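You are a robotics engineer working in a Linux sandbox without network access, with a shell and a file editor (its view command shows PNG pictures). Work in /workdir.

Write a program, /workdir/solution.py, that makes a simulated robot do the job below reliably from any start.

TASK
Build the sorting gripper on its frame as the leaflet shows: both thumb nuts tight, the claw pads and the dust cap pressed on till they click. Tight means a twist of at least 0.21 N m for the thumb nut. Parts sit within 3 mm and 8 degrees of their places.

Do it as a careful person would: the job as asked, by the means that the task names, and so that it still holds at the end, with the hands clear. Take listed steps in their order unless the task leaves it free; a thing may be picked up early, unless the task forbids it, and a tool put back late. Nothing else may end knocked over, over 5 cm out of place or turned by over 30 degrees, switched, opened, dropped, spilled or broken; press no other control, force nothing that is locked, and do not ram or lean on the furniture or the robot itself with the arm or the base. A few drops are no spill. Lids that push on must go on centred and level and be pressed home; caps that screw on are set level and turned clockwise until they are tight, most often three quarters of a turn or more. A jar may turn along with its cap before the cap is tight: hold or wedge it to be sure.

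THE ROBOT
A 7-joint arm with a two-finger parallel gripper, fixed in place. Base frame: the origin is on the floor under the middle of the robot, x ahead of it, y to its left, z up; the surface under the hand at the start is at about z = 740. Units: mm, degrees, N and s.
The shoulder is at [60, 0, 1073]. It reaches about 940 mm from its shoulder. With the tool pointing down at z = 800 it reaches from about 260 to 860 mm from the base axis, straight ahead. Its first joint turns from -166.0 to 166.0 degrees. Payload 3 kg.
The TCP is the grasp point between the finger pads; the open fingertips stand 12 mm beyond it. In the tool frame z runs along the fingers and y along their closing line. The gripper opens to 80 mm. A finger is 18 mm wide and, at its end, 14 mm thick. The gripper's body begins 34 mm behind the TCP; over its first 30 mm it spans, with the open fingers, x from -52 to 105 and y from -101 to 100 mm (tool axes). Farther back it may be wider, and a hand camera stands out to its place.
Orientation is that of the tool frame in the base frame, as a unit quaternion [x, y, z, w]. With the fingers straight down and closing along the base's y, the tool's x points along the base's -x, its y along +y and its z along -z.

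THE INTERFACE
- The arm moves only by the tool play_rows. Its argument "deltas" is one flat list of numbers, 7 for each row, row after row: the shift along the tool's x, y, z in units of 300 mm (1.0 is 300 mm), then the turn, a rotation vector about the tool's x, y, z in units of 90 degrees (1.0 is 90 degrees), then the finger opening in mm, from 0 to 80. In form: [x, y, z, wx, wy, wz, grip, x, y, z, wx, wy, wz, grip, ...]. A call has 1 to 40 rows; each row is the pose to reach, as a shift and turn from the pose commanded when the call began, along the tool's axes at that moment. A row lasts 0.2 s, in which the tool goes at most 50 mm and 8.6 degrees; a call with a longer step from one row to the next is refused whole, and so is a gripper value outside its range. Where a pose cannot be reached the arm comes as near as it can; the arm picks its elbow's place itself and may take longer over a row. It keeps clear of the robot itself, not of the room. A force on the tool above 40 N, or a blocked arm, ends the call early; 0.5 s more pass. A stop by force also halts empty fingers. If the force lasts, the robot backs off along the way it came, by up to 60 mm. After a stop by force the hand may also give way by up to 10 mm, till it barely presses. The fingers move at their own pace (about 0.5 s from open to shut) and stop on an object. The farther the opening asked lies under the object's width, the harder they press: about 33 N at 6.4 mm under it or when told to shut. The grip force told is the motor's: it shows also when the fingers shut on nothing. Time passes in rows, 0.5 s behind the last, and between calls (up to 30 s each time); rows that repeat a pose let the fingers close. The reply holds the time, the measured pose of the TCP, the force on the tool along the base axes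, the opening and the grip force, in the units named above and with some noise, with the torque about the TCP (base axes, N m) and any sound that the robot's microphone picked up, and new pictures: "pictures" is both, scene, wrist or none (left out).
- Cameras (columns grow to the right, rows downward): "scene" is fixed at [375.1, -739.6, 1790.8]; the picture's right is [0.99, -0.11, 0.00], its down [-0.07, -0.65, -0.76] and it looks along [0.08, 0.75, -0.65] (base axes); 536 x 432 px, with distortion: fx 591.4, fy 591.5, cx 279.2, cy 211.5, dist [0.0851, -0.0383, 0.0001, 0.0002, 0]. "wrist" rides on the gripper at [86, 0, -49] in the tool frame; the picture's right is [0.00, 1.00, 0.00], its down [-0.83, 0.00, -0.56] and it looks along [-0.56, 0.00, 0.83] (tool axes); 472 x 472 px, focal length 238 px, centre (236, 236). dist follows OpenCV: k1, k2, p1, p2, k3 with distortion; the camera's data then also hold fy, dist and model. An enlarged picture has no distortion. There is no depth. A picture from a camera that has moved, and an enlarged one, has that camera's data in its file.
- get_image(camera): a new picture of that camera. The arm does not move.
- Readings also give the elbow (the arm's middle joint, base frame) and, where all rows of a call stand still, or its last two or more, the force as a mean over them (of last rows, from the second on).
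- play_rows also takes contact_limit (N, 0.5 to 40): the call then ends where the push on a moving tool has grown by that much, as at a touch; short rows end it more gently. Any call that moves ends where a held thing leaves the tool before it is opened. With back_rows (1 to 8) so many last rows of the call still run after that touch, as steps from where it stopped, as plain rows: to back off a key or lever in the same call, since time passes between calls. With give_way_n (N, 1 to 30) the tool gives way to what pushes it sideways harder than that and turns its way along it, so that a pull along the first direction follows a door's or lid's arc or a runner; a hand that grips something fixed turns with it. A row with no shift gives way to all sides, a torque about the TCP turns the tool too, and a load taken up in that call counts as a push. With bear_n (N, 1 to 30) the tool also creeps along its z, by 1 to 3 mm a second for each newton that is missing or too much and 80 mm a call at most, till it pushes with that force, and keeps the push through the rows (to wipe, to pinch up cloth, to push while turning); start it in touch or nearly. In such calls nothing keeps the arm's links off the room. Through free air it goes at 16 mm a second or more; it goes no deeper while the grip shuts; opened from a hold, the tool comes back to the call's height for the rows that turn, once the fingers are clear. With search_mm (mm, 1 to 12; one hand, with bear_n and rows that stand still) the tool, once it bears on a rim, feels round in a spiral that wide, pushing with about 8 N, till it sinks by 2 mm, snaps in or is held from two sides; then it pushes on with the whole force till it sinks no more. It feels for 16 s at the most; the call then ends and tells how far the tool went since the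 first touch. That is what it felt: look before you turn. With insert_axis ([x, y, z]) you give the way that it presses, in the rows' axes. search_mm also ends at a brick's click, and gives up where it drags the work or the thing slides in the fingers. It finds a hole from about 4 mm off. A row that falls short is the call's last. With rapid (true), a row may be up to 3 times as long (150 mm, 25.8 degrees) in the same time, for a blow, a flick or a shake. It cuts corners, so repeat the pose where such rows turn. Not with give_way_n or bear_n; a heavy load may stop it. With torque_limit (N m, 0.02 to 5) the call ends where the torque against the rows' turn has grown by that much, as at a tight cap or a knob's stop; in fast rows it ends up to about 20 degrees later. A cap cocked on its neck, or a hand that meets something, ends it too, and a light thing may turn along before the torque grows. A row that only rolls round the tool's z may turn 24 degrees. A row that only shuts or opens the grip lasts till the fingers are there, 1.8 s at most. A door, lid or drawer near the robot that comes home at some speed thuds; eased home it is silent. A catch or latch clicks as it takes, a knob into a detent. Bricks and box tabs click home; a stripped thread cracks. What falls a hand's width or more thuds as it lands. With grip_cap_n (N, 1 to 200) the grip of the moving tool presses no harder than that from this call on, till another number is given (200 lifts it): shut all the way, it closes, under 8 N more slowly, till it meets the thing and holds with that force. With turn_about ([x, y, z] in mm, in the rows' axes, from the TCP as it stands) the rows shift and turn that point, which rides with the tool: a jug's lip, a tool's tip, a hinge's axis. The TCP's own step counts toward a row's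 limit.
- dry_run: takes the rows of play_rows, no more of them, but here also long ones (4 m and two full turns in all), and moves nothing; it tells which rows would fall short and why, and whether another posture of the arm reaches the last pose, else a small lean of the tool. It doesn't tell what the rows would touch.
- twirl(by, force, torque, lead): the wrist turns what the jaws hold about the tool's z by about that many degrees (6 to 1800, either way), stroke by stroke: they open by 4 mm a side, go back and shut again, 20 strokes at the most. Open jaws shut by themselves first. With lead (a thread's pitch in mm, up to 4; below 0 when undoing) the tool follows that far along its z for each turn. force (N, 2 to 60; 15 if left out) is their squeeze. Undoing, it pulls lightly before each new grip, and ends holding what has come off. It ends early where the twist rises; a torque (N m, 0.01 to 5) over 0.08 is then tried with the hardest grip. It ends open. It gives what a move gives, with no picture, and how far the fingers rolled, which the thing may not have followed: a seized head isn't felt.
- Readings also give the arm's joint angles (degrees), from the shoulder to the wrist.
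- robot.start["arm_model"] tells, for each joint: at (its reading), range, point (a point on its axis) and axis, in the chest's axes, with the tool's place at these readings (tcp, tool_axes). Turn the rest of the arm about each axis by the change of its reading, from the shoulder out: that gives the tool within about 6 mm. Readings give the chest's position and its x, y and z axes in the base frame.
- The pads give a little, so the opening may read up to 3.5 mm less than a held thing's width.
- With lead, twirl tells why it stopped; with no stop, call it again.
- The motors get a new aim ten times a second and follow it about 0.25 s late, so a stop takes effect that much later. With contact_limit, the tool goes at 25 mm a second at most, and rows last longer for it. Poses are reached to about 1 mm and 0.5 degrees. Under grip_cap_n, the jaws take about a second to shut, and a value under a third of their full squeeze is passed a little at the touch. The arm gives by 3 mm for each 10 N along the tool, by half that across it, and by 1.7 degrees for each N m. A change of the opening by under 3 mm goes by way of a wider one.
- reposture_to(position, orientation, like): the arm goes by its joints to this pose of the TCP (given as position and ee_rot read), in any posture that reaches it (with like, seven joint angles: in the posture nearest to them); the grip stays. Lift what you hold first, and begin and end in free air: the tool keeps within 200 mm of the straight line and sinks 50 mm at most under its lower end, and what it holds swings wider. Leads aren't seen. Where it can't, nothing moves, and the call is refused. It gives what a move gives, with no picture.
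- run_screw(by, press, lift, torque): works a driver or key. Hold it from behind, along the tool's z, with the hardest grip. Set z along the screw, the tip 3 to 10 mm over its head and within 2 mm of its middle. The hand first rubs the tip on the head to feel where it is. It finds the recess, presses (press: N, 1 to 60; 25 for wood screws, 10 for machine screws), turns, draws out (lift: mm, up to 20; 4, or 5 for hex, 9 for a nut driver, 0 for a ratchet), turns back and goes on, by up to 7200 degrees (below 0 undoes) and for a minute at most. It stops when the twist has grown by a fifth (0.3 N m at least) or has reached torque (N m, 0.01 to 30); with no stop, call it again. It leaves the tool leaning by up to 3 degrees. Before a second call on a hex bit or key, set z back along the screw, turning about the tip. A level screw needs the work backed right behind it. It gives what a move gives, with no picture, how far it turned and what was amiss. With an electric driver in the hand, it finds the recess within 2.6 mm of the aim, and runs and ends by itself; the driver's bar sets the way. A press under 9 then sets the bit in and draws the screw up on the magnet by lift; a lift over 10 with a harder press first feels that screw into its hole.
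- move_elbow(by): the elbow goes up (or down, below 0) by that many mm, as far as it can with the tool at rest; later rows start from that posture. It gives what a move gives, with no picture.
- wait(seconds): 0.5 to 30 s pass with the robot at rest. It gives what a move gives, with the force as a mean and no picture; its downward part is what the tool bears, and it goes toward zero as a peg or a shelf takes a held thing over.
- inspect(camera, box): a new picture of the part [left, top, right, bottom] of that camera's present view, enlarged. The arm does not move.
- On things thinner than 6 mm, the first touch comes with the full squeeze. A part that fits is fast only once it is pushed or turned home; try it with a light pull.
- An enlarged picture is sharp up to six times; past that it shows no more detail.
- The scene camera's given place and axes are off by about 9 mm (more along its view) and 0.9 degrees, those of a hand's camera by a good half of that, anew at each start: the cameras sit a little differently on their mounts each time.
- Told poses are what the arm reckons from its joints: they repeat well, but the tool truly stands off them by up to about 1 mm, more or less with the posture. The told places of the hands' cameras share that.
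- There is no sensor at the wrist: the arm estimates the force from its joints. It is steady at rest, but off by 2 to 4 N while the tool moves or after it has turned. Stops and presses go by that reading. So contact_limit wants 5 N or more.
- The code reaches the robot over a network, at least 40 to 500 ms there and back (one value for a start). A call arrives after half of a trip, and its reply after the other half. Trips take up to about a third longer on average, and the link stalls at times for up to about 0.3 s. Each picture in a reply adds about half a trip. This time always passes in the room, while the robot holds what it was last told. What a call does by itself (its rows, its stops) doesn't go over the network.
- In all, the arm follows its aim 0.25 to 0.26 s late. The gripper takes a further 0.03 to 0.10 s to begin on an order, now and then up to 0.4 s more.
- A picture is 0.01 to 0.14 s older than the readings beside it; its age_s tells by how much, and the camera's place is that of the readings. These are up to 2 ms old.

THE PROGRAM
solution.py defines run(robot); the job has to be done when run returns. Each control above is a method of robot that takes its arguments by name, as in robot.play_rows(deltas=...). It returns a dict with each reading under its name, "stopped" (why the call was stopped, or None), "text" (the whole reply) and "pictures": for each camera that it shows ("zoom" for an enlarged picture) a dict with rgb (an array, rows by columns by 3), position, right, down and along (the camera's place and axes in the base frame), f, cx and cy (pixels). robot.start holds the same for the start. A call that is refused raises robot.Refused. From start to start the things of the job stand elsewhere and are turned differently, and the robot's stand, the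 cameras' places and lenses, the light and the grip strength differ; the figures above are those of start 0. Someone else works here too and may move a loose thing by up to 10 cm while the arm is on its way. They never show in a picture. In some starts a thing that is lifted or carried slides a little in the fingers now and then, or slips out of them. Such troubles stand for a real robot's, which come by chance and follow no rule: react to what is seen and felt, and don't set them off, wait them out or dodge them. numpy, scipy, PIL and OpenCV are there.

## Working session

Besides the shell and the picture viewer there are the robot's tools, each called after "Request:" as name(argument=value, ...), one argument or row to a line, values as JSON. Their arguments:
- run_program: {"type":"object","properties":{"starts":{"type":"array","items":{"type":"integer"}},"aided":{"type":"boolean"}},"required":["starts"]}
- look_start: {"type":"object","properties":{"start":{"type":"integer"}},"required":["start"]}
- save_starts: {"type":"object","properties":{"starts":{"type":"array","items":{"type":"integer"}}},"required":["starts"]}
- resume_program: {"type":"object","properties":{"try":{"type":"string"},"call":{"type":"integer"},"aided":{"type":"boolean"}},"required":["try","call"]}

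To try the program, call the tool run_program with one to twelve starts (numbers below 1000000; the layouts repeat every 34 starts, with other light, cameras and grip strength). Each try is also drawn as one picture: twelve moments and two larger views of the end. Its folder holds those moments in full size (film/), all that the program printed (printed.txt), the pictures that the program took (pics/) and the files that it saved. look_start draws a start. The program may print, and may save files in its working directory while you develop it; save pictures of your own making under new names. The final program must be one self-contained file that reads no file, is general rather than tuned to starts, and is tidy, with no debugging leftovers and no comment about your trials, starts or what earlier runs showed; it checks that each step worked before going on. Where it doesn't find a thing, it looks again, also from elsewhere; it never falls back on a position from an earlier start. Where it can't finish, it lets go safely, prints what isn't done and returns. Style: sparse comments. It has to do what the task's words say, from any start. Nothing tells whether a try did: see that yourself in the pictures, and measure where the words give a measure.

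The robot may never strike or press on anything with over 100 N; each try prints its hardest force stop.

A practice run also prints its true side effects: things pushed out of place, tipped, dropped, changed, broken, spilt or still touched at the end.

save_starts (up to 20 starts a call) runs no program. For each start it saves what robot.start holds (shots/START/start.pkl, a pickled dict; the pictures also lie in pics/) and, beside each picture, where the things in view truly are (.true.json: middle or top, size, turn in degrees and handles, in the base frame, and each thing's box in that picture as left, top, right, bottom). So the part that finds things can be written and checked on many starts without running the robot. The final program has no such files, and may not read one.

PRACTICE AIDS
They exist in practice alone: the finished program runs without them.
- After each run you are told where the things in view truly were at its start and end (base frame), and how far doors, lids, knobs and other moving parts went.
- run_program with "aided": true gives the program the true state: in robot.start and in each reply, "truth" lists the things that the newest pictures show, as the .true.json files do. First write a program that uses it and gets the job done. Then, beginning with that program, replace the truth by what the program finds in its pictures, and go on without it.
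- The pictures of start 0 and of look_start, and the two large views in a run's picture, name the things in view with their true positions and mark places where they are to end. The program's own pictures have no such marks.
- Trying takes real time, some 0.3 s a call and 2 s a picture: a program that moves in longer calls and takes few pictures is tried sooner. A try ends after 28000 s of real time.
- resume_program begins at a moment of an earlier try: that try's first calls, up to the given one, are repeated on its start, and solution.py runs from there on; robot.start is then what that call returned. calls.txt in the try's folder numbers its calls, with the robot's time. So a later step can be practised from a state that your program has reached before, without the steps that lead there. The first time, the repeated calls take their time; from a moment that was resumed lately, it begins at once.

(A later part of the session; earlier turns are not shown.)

```bash
cd /workdir && cat src/55_find.py src/60_handle.py
```

```text
# ---------------------------------------------------------------- looking for a part

STATIONS = [(340, -95, 330, 90), (-320, -95, 330, 90), (300, 60, 260, 30), (-300, 60, 260, 150),
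            (200, -120, 240, 20), (-200, -120, 240, 160), (0, 40, 240, 90)]
HUNTING_GROUNDS = [(x, y, 0) for x in (0, -240, 240, -470, 470) for y in (-90, 130)]


class Missing(Setback):
    """A part is nowhere on the bench."""


class Finder(Bench):
    def hunt(self, kind, spot, radius, height):
        views = self.look_round(spot, radius, height)
        if len(views) < 2:
            raise Setback('the camera cannot get a view there')
        known = [(FRAME, self.frame)] + [p.solid for p in [*self.loose, *self.fitted.values()]
                                         if norm(p.middle - spot) < 1.5 * radius + p.kind.radius + 30]
        return Hunt(kind, views, known, spot, [(LEAFLET, self.leaflet)])

    def examine(self, kind, T):
        """Takes a close look at a part that seems to lie at T. Returns it as it really lies, or None."""
        middle = apply(T, kind.middle)
        hunt = self.hunt(kind, middle, kind.radius + 16, 65 + 0.7 * kind.radius)
        finds = [hunt.refine(T)]
        if kind.radius < 35:
            finds += hunt.finds(middle + np.vstack([slab(-12, 12, -12, 12, z, hunt.cell) for z in range(-9, 10, 3)]))
        _, score, T = max(finds, key=lambda f: f[0])
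        debug('examine', [(round(f[0], 2), round(f[1], 2), round(tilt_of(f[2]))) for f in finds], apply(inv(self.frame) @ T, kind.middle))
        for v in hunt.views: debug_keep('examine', v, kind.name, T)
        if score < 0.52:
            return None
        if kind.name in REVERSIBLE and T[2, 2] < 0:
            T = T @ pose(*kind.middle) @ twist([0, 0, 0, 180, 0, 0]) @ pose(*-kind.middle)
        part = Part(kind, T)
        if part.stands_on_table:
            part.T = pose(*part.middle[:2], TABLE, yaw_of(T)) @ pose(*-kind.middle[:2])
        if any(p.kind is kind and norm(p.middle - part.middle) < 8 for p in self.fitted.values()):
            return None
        self.loose = [p for p in self.loose if p.kind is not kind or norm(p.middle - part.middle) > 8] + [part]
        return part

    def locate(self, kind, spot, radius=190):
        """Looks round a spot for a part of this kind that is not yet accounted for, however it lies."""
        spot = np.r_[spot[:2], TABLE + 20]
        hunt = self.hunt(kind, spot, radius, 160)
        spots = spot + np.vstack([slab(-radius, radius, -radius, radius, z, hunt.cell) for z in np.arange(-15, 85, hunt.cell)])
        spots = spots[(spots[:, 2] < Relief(hunt.known, TABLE, min(kind.radius, 60))(spots) + 22)
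                      & (apply(inv(self.frame), spots)[:, 1] > TABLE_EDGE - 40)]
        finds = hunt.finds(spots)
        debug('locate', [(round(f[0], 2), round(f[1], 2), round(tilt_of(f[2]))) for f in finds])
        for v in hunt.views: debug_keep('hunt', v, kind.name, spot, self.frame, self.leaflet, [(p.kind.name, p.T) for p in [*self.loose, *self.fitted.values()]], [f[2] for f in finds])
        for _, score, T in finds[:3]:
            part = score > 0.42 and self.examine(kind, T)
            if part:
                return part
        return None

    def find(self, step, last_seen=None):
        """A part for this step: the one that went astray at `last_seen`, else the one nearest to its seat."""
        kind, seat = step.kind, (self.frame @ step.seat)[:3, 3]
        if last_seen is not None:
            x, y, _ = apply(inv(self.frame), last_seen)
            self.survey_from(x, min(y - 60, 120), 260, 90, kind)
            part = self.locate(kind, last_seen)
            if part:
                return part
        grounds = sorted(apply(self.frame, HUNTING_GROUNDS), key=lambda g: norm(g - (seat if last_seen is None else last_seen)))
        looks = [partial(self.survey_from, *s) for s in STATIONS] + [partial(self.locate, kind, g) for g in grounds]
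        while not any(p.kind is kind for p in self.loose):
            if not looks:
                raise Missing('it was not found')
            looks.pop(0)()
        return min((p for p in self.loose if p.kind is kind), key=lambda p: norm(p.middle - seat))


# ---------------------------------------------------------------- picking up and setting down

RELEASE_GAP = 8.0


class Lost(Setback):
    """A part has to be looked for again, starting at this spot."""

    def __init__(self, why, spot):
        super().__init__(why)
        self.spot = np.array(spot)


class Grasp:
    """The tool's pose `G` in a part's axes. As they shut, the fingers turn the part by `swing` into line."""

    def __init__(self, G, width, gap, swing):
        self.G, self.width, self.opening, self.swing = G, width, min(width + gap, 80.0), swing

    def at(self, T):
        return T @ self.swing @ self.G


def from_above(grip, heading, lean=0.0, gap=14.0, skew=0.0, higher=0.0):
    a = np.radians(lean)
    G = tool_at(grip.x, grip.y, grip.tip + higher + TIP * np.cos(a) + 9 * abs(np.sin(a)), heading, lean)
    return Grasp(G, grip.width, gap + abs(skew), pose(grip.x, grip.y, 0, skew) @ pose(-grip.x, -grip.y))


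def upright_grasps(kind):
    """The grasps from a part's upper side, each with a cost for its awkwardness."""
    leans = [s * a for a in (0, 10, 17, 23, 28, 33, 38, 43) for s in SIDES][1:]
    for rank, grip in enumerate(kind.grips):
        skews = (0, 15, -15, 30, -30, 42, -42) if kind.radius > 25 and 10 < grip.width < 25 else (0,)
        for heading, lean, skew, higher in product(grip.headings, leans, skews, (0, grip.spare)):
            cost = abs(lean) + 0.7 * abs(skew) + 2 * higher + 2 * rank + 30 * (grip.width < 10)
            yield cost, from_above(grip, heading, lean, 12, skew, higher)


def righting_grasps(part):
    """The grasps on a part that has tipped over; those that let the hand turn it furthest cost least."""
    for pinch in part.kind.pinches:
        lines = [tool_at(*pinch.point, heading, 0, pinch.roll) for heading in pinch.headings]
        for line in sorted(lines, key=lambda G: abs((part.T @ G)[2, 1]))[:10]:
            x, y, z = (part.T @ line)[2, :3]
            slope = np.degrees(np.arcsin(np.clip(y, -1, 1)))
            for lean, back in product((-27, -20, -10, 0, 15, 30, 43), (0, 4, 8)) if abs(slope) < 50 else ():
                G = line @ twist([0, 0, 0, 0, np.degrees(np.arctan2(-x, -z)) + lean, 0]) @ pose(z=-back)
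                cost = 30 + release_pose(part.kind, G, pinch.width)[0] + 0.2 * abs(lean) + back + abs(slope)
                yield cost, Grasp(G, pinch.width, 14, np.eye(4))
                if abs(slope) > 15:
                    upright = G @ twist([0, 0, 0, np.clip(slope, -25, 25), 0, 0]) @ inv(G)
                    yield cost + 25, Grasp(G, pinch.width, 22, upright)


def release_pose(kind, G, width):
    """The attitude in which to let a part go over the table: upright, or else resting on the way there.

    Returns its cost and the pose, raised as far as the hand needs."""
    hand = hand_skin(width + RELEASE_GAP)
    slack = np.where(np.arange(len(hand)) < len(BODY_SKIN), 7.2, 1.2)
    tools = [G, *[tool_at(0, 0, 0, 0, lean) for lean in range(-20, 66, 5)], *[tool_at(0, 0, 0, 0, 0, 40 * s) for s in SIDES]]
    options = []
    for tool in tools:
        A = tool @ inv(G)
        A = shifted(A, [*-apply(A, kind.middle)[:2], -apply(A, kind.skin)[:, 2].min()])
        fall, tilt = max(0.0, (slack - apply(A @ G, hand)[:, 2]).max()), tilt_of(A)
        if kind.name in REVERSIBLE:
            tilt = min(tilt, 180 - tilt)
        left = min(tilt, 45 + abs(tilt - 88), 90 + abs(tilt - 180)) if kind.radius < 35 else 1.5 * tilt
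        options.append((left + 0.8 * fall + 1000 * (tool[2, 2] > -0.4), raised(A, fall)))
    return min(options, key=lambda o: o[0])


def look_height(kind):
    return 45 + 0.4 * kind.radius


class Handler(Finder):
    def __init__(self, robot):
        super().__init__(robot)
        self.failed_grasps = []

    def room_for_hand(self, T, opening, rise, but=None):
        """The hand's clearance at T; negative if it cannot get there from `rise` above."""
        skin, body = apply(T, hand_skin(opening)), apply(T, BODY_SKIN)
        if not (body[:, 2].min() > TABLE + 7 and skin[:, 2].min() > TABLE + 1 and in_reach(T, 2) and in_reach(raised(T, rise))):
            return -1.0
        room = clearance(skin, self.solids(but), 8)
        if but and room > 0:
            above = np.vstack([skin[len(body)::3] + UP * z for z in (10, 20, 35)])
            room = min(room, clearance(body, [but.solid], 8), clearance(above, self.solids(but), 8))
        return room

    def room_for_part(self, kind, T, but, enough):
        part = Part(kind, T)
        return (clearance(np.vstack([part.skin[::2], part.middle]), self.solids(but), enough) >= enough
                and not any(part.overlaps(p) for p in self.loose if p is not but))

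    def failed_before(self, T):
        return any(norm((F - T)[:3, 3]) < 6 and norm(turn_of(inv(F) @ T)) < 15 for F in self.failed_grasps)

    def seat_for(self, step, seat, G, width, room=0.8):
        """Of the seat's equivalent turns the handiest for this grasp, with its cost; None if none will do."""
        handiest = 110 if step.kind.name == 'nut' else wrist_turn(self.frame @ tool_at(*step.seat[:3, 3], 90))
        turns = [seat @ pose(yaw=a) for a in np.arange(0, 360, step.kind.period or 5)]
        for S in sorted(turns, key=lambda S: abs(wrist_turn(S @ G) - handiest)):
            if self.room_for_hand(S @ G, width + RELEASE_GAP, step.drop + 12) > room:
                return S, abs(wrist_turn(S @ G) - handiest) / 30
        return None

    def seating_grasps(self, step):
        """The most upright grasps with which the hand can bring a part onto this seat, with their costs."""
        grip, found = step.kind.grips[0], []
        for leans in ((0,), (12, -12), (20, -20)):
            for lean, heading in product(leans, grip.headings):
                seat = self.seat_for(step, self.frame @ step.seat, from_above(grip, heading, lean).G, grip.width)
                if seat:
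                    found += [(seat[1] + cost, from_above(grip, heading, lean, gap)) for gap, cost in ((14, 0), (7, 4))]
            if found:
                return found
        raise Setback(f'the hand cannot get at the seat of the {step.name}')

    def best_grasp(self, grasps, part, T, handiest=20, weight=1 / 60):
        options = []
        for cost, grasp in grasps if tilt_of(T) < 25 else ():
            room = self.room_for_hand(grasp.at(T), grasp.opening, look_height(part.kind), part)
            if room > 1.5 and not self.failed_before(grasp.at(T)):
                options.append((cost + weight * abs(wrist_turn(grasp.at(T)) - handiest) - room, grasp))
        return min(options, key=lambda o: o[0])[1] if options else None

    def fetching_grasp(self, part):
        """The plainest of all grasps that get at the part, or None."""
        kind, tilt, options = part.kind, tilt_of(part.T), []
        for cost, grasp in [*(upright_grasps(kind) if tilt < 60 else ()), *(righting_grasps(part) if tilt > 20 else ())]:
            T = grasp.at(part.T)
            stretch, turn, _ = posture(T)
            strain = max(stretch - 700, 225 - stretch, 0) + max(abs(turn - 45) - 130, 0) / 3
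            if T[2, 2] < -0.65:
                options.append((cost + strain + 60 * self.failed_before(T), grasp))
        options.sort(key=lambda o: o[0])
        best, least = None, np.inf
        for cost, grasp in options:
            if cost >= least:
                break
            room = self.room_for_hand(grasp.at(part.T), grasp.opening, look_height(kind), part)
            cost += 10 * max(5 - room, 0)
            swings_freely = not part.stands_on_table or np.allclose(grasp.swing, np.eye(4))
            if room > 1 and cost < least and (swings_freely or self.room_for_part(kind, part.T @ grasp.swing, part, 1)):
                best, least = grasp, cost
        return best

    def free_place(self, attitude, grasps):
        """The nearest clear place on the table for the held part, where one of these grasps can take it up again."""
        held, kind, G = self.held, self.held.kind, inv(self.held.T)
        here, yaw = self.arm.T[:2, 3], heading_of(self.arm.T) - heading_of(attitude @ G)
        spots = [s for s in apply(self.frame, slab(-480, 480, -150, 180, 0, 22)) if 320 < distance_out(s) < 760]
        turns = (0, 25, -25, 50, -50, 90, -90, 135, -135)
        choices = sorted(product(spots, turns), key=lambda c: norm(c[0][:2] - here) + abs(c[1]))
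        settled = Part(kind, raised(attitude, TABLE)).stands_on_table
        for room, (spot, turn) in product((20, 8) if settled else (45, 20), choices):
            T = pose(*spot, yaw + turn) @ attitude
            if (apply(inv(self.frame) @ T, kind.skin)[:, 1].min() > TABLE_EDGE + 2 * room
                    and (settled or 380 < distance_out(spot) < 680) and in_reach(T @ G, 5 if settled else 20)
                    and self.room_for_part(kind, T, None, room)
                    and self.room_for_hand(T @ G, held.width + (RELEASE_GAP if settled else 30), 45) > 6
                    and (not (settled and grasps) or self.best_grasp(grasps, Part(kind, T), T))):
                return Part(kind, T)
        raise Setback('there is no room to set it down')

    def seize(self, part, grasp):
        """Looks at the part once more and shuts the fingers on it."""
        arm, kind = self.arm, part.kind
        arm.opening = grasp.opening
        self.travel(raised(grasp.at(part.T), look_height(kind)))
        self.loose.remove(part)
        view = self.close_up(part.skin, 12)
        spread, least = (ON_TABLE, 0.58) if part.stands_on_table else ((0.3, 0.3, 0.3, 0.3, 0.3, 0.3), 0.4)
        T, score = fit(kind.shape, part.T, [view], spread, (5, 2, 1), kind.step, self.solids())
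        debug('table', score, colour_share(kind, T, view), d6(part.T, T))
        debug_keep('table', view, kind.name, T)
        part.T = T if kind.period else shifted(part.T, (T - part.T)[:3, 3])
        goal = grasp.at(part.T)
        back = unit(UP - goal[:3, 1] * goal[2, 1])
        self.failed_grasps.append(goal)
        if score < least:
            raise Lost('it is not where it was', part.middle)
        if (not arm.move(shifted(goal, 32 * back)) or arm.lower(shifted(goal, 5 * back), 10) > 2
                or arm.lower(goal, 10) > 2):
            arm.move(shifted(arm.T, 50 * back))
            raise Lost('the fingers met something beside it', part.middle)
        arm.set_opening(0)
        debug('grip', arm.width, arm.reply['grip_force'], d6(goal, arm.T))
        if abs(arm.width - grasp.width + 1) > 3:
            arm.set_opening(grasp.opening)
            arm.move(shifted(arm.T, 50 * back))
            raise Lost('the fingers missed it', part.middle)
        self.failed_grasps.pop()
        x, _, z = (inv(arm.T) @ goal)[:3, 3]
        self.held = Part(kind, pose(x, 0, z) @ inv(grasp.G))
        self.held.width = grasp.width

    def pick(self, part, grasp):
        self.seize(part, grasp)
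        if part.stands_on_table:
            free = self.arm.move(raised(self.arm.T, 35), 100)
        else:
            free = self.arm.move(raised(self.arm.T, 35), 25, contact_limit=25)
        self.check_held()
        if not free:
            self.let_go()
            self.arm.move(raised(self.arm.T, 50), 100)
            raise Lost('it is caught on something', part.middle)

    def check_held(self):
        if self.arm.width < max(self.held.width - 7, 3):
            spot, self.held = self.arm.T[:3, 3], None
            self.arm.move(raised(self.arm.T, 45), 100)
            raise Lost('it slipped out of the fingers', spot)

    def carry(self, goal):
        arrived = self.arm.follow(self.route(goal), 150)
        why = self.arm.stopped
        self.arm.rest()
        self.check_held()
        if not arrived:
            raise Setback(f'stopped on the way ({why})')

    def look_in_hand(self):
        """Measures how the part sits in the fingers. Returns how far it has slid, in mm."""
        held, kind = self.held, self.held.kind
        view = self.close_up(apply(self.arm.T, held.skin), 16)
        tool, solids = self.arm.T, self.solids()

        def match(x, z, pitch, turning):
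            T = tool @ twist([x, 0, z, 0, pitch, 0]) @ held.T
            return fit(kind.shape, T, [view], (3, 0.5, 3, 0.3, turning, 0.7), (4, 2, 1), kind.step, solids, inv(held.T))

        T, score = match(0, 0, 0, 0)
        slides = [(0, 0, 0), (0, 5, 0), *[(0, 0, p) for p in (7, -7, 15, -15, 25, -25)], (5, 3, 0), (-5, 0, 0), (0, 10, 0)]
        for slide in slides:
            other, better = match(*slide, 4)
            if better > score + (0.04 if kind.radius < 30 else 0):
                T, score = other, better
            if score > 0.74:
                break
        debug('hand', score, d6(tool, T @ inv(held.T)), self.arm.width)
        debug_keep('hand', view, kind.name, T, tool, inv(held.T))
        if score < 0.5:
            self.arm.rest()
            self.check_held()
            raise Setback('it is not seen clearly in the fingers')
        before, held.T = held.skin, inv(tool) @ T
        return float(norm(held.skin - before).max())

    def let_go(self, gap=RELEASE_GAP):
        self.arm.set_opening(self.held.width + gap)
        self.held = None

    def put_down(self, grasps=()):
        """Sets the held part on a clear place. Returns it as it was let go."""
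        arm, G = self.arm, inv(self.held.T)
        part = self.free_place(release_pose(self.held.kind, G, self.held.width)[1], grasps)
        debug('put down', tilt_of(part.T), part.skin[:, 2].min() - TABLE, 180 - tilt_of(part.T @ G), np.array(posture(part.T @ G)))
        self.carry(raised(part.T @ G, 35))
        if arm.lower(raised(part.T @ G, -1), 7) > 15:
            self.check_held()
            part.T = raised(part.T, arm.height - (part.T @ G)[2, 3])
        self.let_go(RELEASE_GAP if part.stands_on_table else 30)
        arm.move(raised(arm.T, 45), 100)
        return part

    def take(self, part, grasps):
        """Ends with the part in the hand, held by one of these grasps. Moves it or sets it upright first if need be."""
        for _ in range(6):
            grasp = self.best_grasp(grasps, part, part.T)
            if grasp:
                return self.pick(part, grasp)
            grasp = self.fetching_grasp(part)
            if not grasp:
                break
            debug('fetch', tilt_of(part.T), turn_of(inv(tool_at(0, 0, 0, heading_of(grasp.at(part.T)))) @ grasp.at(part.T)), turn_of(grasp.swing), grasp.width, distance_out(part.middle))
            self.pick(part, grasp)
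            part = placed = self.put_down(grasps)
            if placed.stands_on_table:
                self.loose.append(placed)
                continue
            part = (self.examine(placed.kind, raised(placed.T, TABLE - placed.skin[:, 2].min()))
                    or self.locate(placed.kind, placed.middle))
            if not part:
                raise Lost('it rolled away', placed.middle)
        self.loose.remove(part)
        raise Lost('the hand cannot get at it', part.middle)
```

```bash
cd /workdir && cat src/70_build.py dev/dbg.py dev/m8.py
```

```text
# ---------------------------------------------------------------- assembling

PITCH = 1.5
THREAD_START = 8.0
STROKE = 150.0
TIGHT = 0.21
NUT_GRIP = KINDS['nut'].grips[0]
NUT_OPENING = NUT_GRIP.width + RELEASE_GAP
CLICK_ON = ('pad', 'cap')


class Builder(Handler):
    def seat_of(self, step):
        """Where the part belongs; a link follows the yoke's pin."""
        if step.kind.name != 'link':
            return self.frame @ step.seat
        s = np.sign(step.seat[0, 3])
        turn = wrap(yaw_of(inv(self.frame) @ self.fitted['yoke'].T), 180)
        a, b = np.array([70 * s, 40]), apply(pose(0, 85, 0, turn), (18 * s, 0, 0))[:2]
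        return self.frame @ pose(*(a + b) / 2, step.seat[2, 3], bearing(b - a))

    def frame_offset(self):
        """Where the frame appears from the present pose, against where it is taken to be."""
        others = [p.solid for p in self.fitted.values()] + self.carried()
        T, score = fit(FRAME, self.frame, [self.wide()], (1, 1, 0.5, 0, 0, 0.3), (2, 1), 2, others)
        debug('frame', score, d6(self.frame, T))
        return T @ inv(self.frame) if score > 0.55 else np.eye(4)

    def insert(self, step):
        """Brings the held part over its seat and pushes it home. Returns the seat as it was aimed at."""
        arm, held = self.arm, self.held
        for _ in range(4):
            choice = self.seat_for(step, self.seat_of(step), inv(held.T), held.width, 0.2)
            if not choice:
                raise Setback('it has slid too far in the fingers')
            self.carry(raised(choice[0] @ inv(held.T), step.drop + 12))
            if self.look_in_hand() > 3:
                continue
            seat = self.frame_offset() @ choice[0]
            goal = seat @ inv(held.T)
            arm.move(raised(goal, step.drop + 6), 30)
            arm.move(raised(goal, step.drop + 2), 20)
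            self.check_held()
            if self.push_home(step, goal):
                return seat
            arm.move(raised(arm.T, goal[2, 3] + step.drop + 12 - arm.height), 50)
        raise Setback('it would not go onto its seat')

    def push_home(self, step, goal):
        """Lowers the held part to `goal`, feeling for the hole where it rests on a rim. True if it got there."""
        arm, name = self.arm, step.kind.name
        allowed = 1.6 + THREAD_START * (name == 'nut')
        arm.heard = ''
        left = arm.lower(raised(goal, -1), 6, 12) - 1
        debug('in', d6(goal, arm.T))
        for newtons in (22, 30, 30) if name in CLICK_ON else (8, 8, 8):
            self.check_held()
            if self.clicked() if name in CLICK_ON else left < allowed:
                break
            arm.bear(newtons, search_mm=3)
            left, before = arm.height - goal[2, 3], left
            debug('search', d6(goal, arm.T))
            if left > allowed:
                left = arm.lower(raised(arm.T, -left - 1), 6, 12) - 1
            if left > max(allowed, before - 1):
                break
        self.check_held()
        if name == 'nut':
            return left < allowed and self.start_thread()
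        if name in CLICK_ON:
            return self.clicked() or (left < allowed and self.holds_fast())
        return left < allowed

    def clicked(self):
        return 'snap' in self.arm.heard or 'click' in self.arm.heard

    def holds_fast(self):
        """Tries the held part with a light pull."""
        before = self.arm.height
        self.arm.move(raised(self.arm.T, 5.5), 15)
        debug('pull', self.arm.height - before, self.arm.reply['contact_force'])
        self.check_held()
        return self.arm.height - before < 1.5

    def start_thread(self):
        """Turns the nut on under a light push. True if the thread has taken."""
        axis = pose(*(self.arm.T @ self.held.T)[:3, 3])
        self.arm.bear(8, [axis @ pose(yaw=-a) @ inv(axis) @ self.arm.T for a in np.linspace(0, STROKE, 21)])
        return self.holds_fast()

    def wound_back(self, centre, turn):
        """Poses that take the open hand round the nut by whole lobes, to about this turn of the wrist."""
        back = 30 * round((turn - wrist_turn(self.arm.T)) / 30)
        level = tool_at(*centre + UP * (NUT_GRIP.tip + TIP), heading_of(self.arm.T))
        return [level @ pose(yaw=-a) for a in np.linspace(0, back, abs(back) // 22 + 2)] + [level @ pose(yaw=-back)]

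    def stroke(self, centre, sink):
        """One light stroke on the nut, from open fingers to open fingers."""
        back = self.wound_back(centre, 45 + STROKE / 2)
        forth = [back[-1] @ pose(0, 0, sink * t, STROKE * t) for t in [*np.linspace(0, 1, 9), 1]]
        openings = [NUT_OPENING] * len(back) + [0.0] * len(forth) + [NUT_OPENING]
        if not self.arm.play(back + forth + forth[-1:], openings, grip_cap_n=16):
            self.arm.set_opening(NUT_OPENING)
        debug('stroke', self.arm.reply['clock'], self.arm.T[:3, 3] - centre, round(wrist_turn(self.arm.T)), self.arm.width, self.arm.torque, self.arm.reply['contact_force'])

    def wring(self, centre):
        """Turns on slowly with a hard grip. Once the nut stands, the fingers ride over its lobes.

        Returns the twist that it then withstood, or 0 if it still turns along."""
        arm, widths, torques = self.arm, [], []
        back = self.wound_back(centre, 75)
        arm.play(back + back[-1:], [NUT_OPENING] * len(back) + [0.0], grip_cap_n=40)
        for _ in range(15):
            widths.append(arm.width)
            torques.append(arm.torque)
            arm.play([arm.T @ pose(yaw=3.5)])
        arm.set_opening(NUT_OPENING)
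        debug('wring', np.array(widths), np.array(torques), np.ptp(np.convolve(torques, [0.5, 0.5], 'valid')))
        if min(widths) < NUT_GRIP.width - 5:
            raise Lost('it is not on its post', centre)
        return np.ptp(np.convolve(torques, [0.5, 0.5], 'valid')) if np.ptp(widths[4:]) > 0.45 else 0.0

    def screw_down(self, seat, gap):
        centre, sink = seat[:3, 3], PITCH * STROKE / 360
        for left in np.arange(gap, -1.5 * sink, -sink):
            self.stroke(centre + UP * max(left, sink), sink)
        for _ in range(8):
            if self.wring(centre) > TIGHT:
                return
            self.stroke(centre + UP * sink, 0)
        raise Lost('it did not get tight', centre)

    def check_seated(self, step, seat):
        self.arm.move(raised(self.arm.T, 55), 100)
        self.arm.rest()
        part = Part(step.kind, seat)
        view = self.close_up(part.skin, 12)
        turns = (0, 10, 20) if step.kind.name == 'nut' else (0,)
        part.T, score = max((fit(step.kind.shape, seat @ pose(yaw=a), [view], (1, 1, 3, 1, 1, 5), (4, 2, 1),
                                 step.kind.step, self.solids()) for a in turns), key=lambda f: f[1])
        debug('placed', score, d6(seat, part.T))
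        debug_keep('placed', view, step.kind.name, part.T)
        off = norm(part.middle - apply(seat, step.kind.middle))
        if score < 0.55 or off > 2.5 or tilt_of(part.T) > 5:
            raise Lost('it is not seen on its seat', part.middle)
        self.fitted[step.name] = part

    def seat_under(self, step, part):
        """The step's seat, turned like the part, if the part already sits on its pins or posts."""
        seat, kind = self.seat_of(step), step.kind
        turn = yaw_of(inv(seat) @ part.T)
        seat = seat @ pose(yaw=turn - (wrap(turn, kind.period) if kind.period > 30 else 0))
        off = part.skin - apply(seat, kind.skin)
        return seat if norm(off[:, :2]).max() < 3.5 and -3 < off[:, 2].min() and off[:, 2].max() < step.drop - 1 else None

    def bring(self, step, part, grasps):
        """Gets the part onto its seat and lets it go. Returns the seat and how far above it the part stands."""
        seat = self.seat_under(step, part)
        if seat is not None:
            height = part.middle[2] - apply(seat, step.kind.middle)[2]
            if height < 2 and step.kind.name not in ('nut', *CLICK_ON):
                self.loose.remove(part)
                return seat, height
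            grasp = self.best_grasp(grasps, part, part.T, 110, 0.2 * (step.kind.name == 'nut'))
            if grasp:
                self.seize(part, grasp)
        if not self.held:
            self.take(part, grasps)
            seat = self.insert(step)
        elif not self.push_home(step, raised(self.arm.T, -height)):
            seat = self.insert(step)
        height = (self.arm.T @ self.held.T - seat)[2, 3]
        self.let_go()
        return seat, height

    def assemble(self, step):
        grasps, last_seen = self.seating_grasps(step), None
        for _ in range(8):
            debug('=====', step.name, self.arm.reply['clock'], self.arm.reply['joint angles'])
            try:
                if self.held:
                    last_seen = self.put_down(grasps).middle
                seat, height = self.bring(step, self.find(step, last_seen), grasps)
                if step.kind.name == 'nut':
                    self.screw_down(seat, height)
                self.check_seated(step, seat)
                return
            except Setback as setback:
                print(f'{step.name}: {setback}')
                last_seen = setback.spot if isinstance(setback, Lost) else None
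                if isinstance(setback, Missing):
                    break
        raise Setback(f'gave up on the {step.name}')

    def build(self):
        self.find_frame()
        self.calibrate()
        for station in STATIONS[:2]:
            self.survey_from(*station)
        for step in STEPS:
            self.assemble(step)

    def withdraw(self):
        if self.held:
            self.put_down()
        if self.leaflet is not None:
            self.travel(self.over_frame(0, -70, 260, 90))


def run(robot):
    builder = Builder(robot)
    for stage in (builder.build, builder.withdraw):
        try:
            stage()
        except Setback as setback:
            print(f'Stopped: {setback}')
    missing = [step.name for step in STEPS if step.name not in builder.fitted]
    print('Not done: ' + ', '.join(missing) if missing else 'The gripper is built.')

import pickle, time
np.set_printoptions(precision=2, suppress=True, linewidth=200)
KEPT = [0]
import builtins
PRINT = builtins.print
def debug(*a):
    with open('log.txt', 'a') as f: PRINT(*[round(x, 2) if isinstance(x, float) else x for x in a], file=f)
def print(*a):
    PRINT(*a); debug('!!!', *a)
def debug_keep(name, view, *extra):
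    KEPT[0] += 1
    pic = dict(rgb=cv2.imencode('.png', view.rgb)[1], f=view.f, cx=view.centre[0] + .5, cy=view.centre[1] + .5, position=view.T[:3, 3], right=view.T[:3, 0], down=view.T[:3, 1], along=view.T[:3, 2])
    hand = [(2 * (abs(s[1].outline[:, 1]).min() + .3), T) for s, T in view.blockers[:1]]
    pickle.dump((pic, view.white, hand, extra), open(f'k{KEPT[0]:03d}_{name}.pkl', 'wb'))
USUAL = ('clock', 'position', 'ee_rot', 'contact_force', 'moment', 'grip_', 'joint', 'elbow', 'chest', 'mean', 'stops so')
def debug_reply(r):
    odd = [l for l in r['text'].split('\n') if not l.startswith(USUAL) and 'mean' not in l]
    if odd: debug('   ~', r['clock'], [l.replace('the commanded pose', '|').split('; |')[0].replace('the force on the tool changed by as much as was asked', 'touch') for l in odd if not l.startswith('stops so')], r['contact_force'])
def d6(A, B):
    return np.r_[(inv(A) @ B)[:3, 3], turn_of(inv(A) @ B)]
def resumed(robot):
    robot.start['pictures'] = robot.get_image(camera='wrist')['pictures']
    b = Builder(robot)
    b.frame, b.mount, b.leaflet, b.white = F, M, L, W
    n = [s.name for s in STEPS].index(FIRST)
    for s in STEPS[:n]: b.fitted[s.name] = Part(s.kind, F @ s.seat)
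    return b, STEPS[n:]
# forced drops with recovery
RNG=[None];DROPPED=set();PDROP=0.4
plain_carry=Handler.carry
def dropping_carry(self, goal):
    if RNG[0] is None: RNG[0]=np.random.default_rng(int(self.frame[0,3]*1000))
    rng=RNG[0];key=len(self.fitted)
    over=abs(apply(inv(self.frame),goal[:3,3])[0])<90
    if key in DROPPED or not over: return plain_carry(self,goal)
    DROPPED.add(key)
    if rng.random()>PDROP: return plain_carry(self,goal)
    a=self.arm;path=self.route(goal)
    run=np.cumsum(np.r_[0,norm(np.diff(np.array(path)[:,:3,3],axis=0))])
    at=max(run[-1]-rng.uniform(0,170),10)
    n=max(int(np.searchsorted(run,at-25)),1)
    a.follow(path[:n],150)
    d=d6(a.T,path[min(n+2,len(path)-1)]);d/=max(norm(d[:3])/18,norm(d[3:])/7,1)
    w=self.held.width+5.0
    a.play([a.T@twist(d*k) for k in (1,2)],[w,w])
    debug('FORCED DROP',self.held.kind.name,apply(inv(self.frame),(a.T@self.held.T)[:3,3]))
    a.move(raised(a.T,20));a.set_opening(0)
    self.check_held()
    raise Setback('regripped')
Handler.carry=dropping_carry
```

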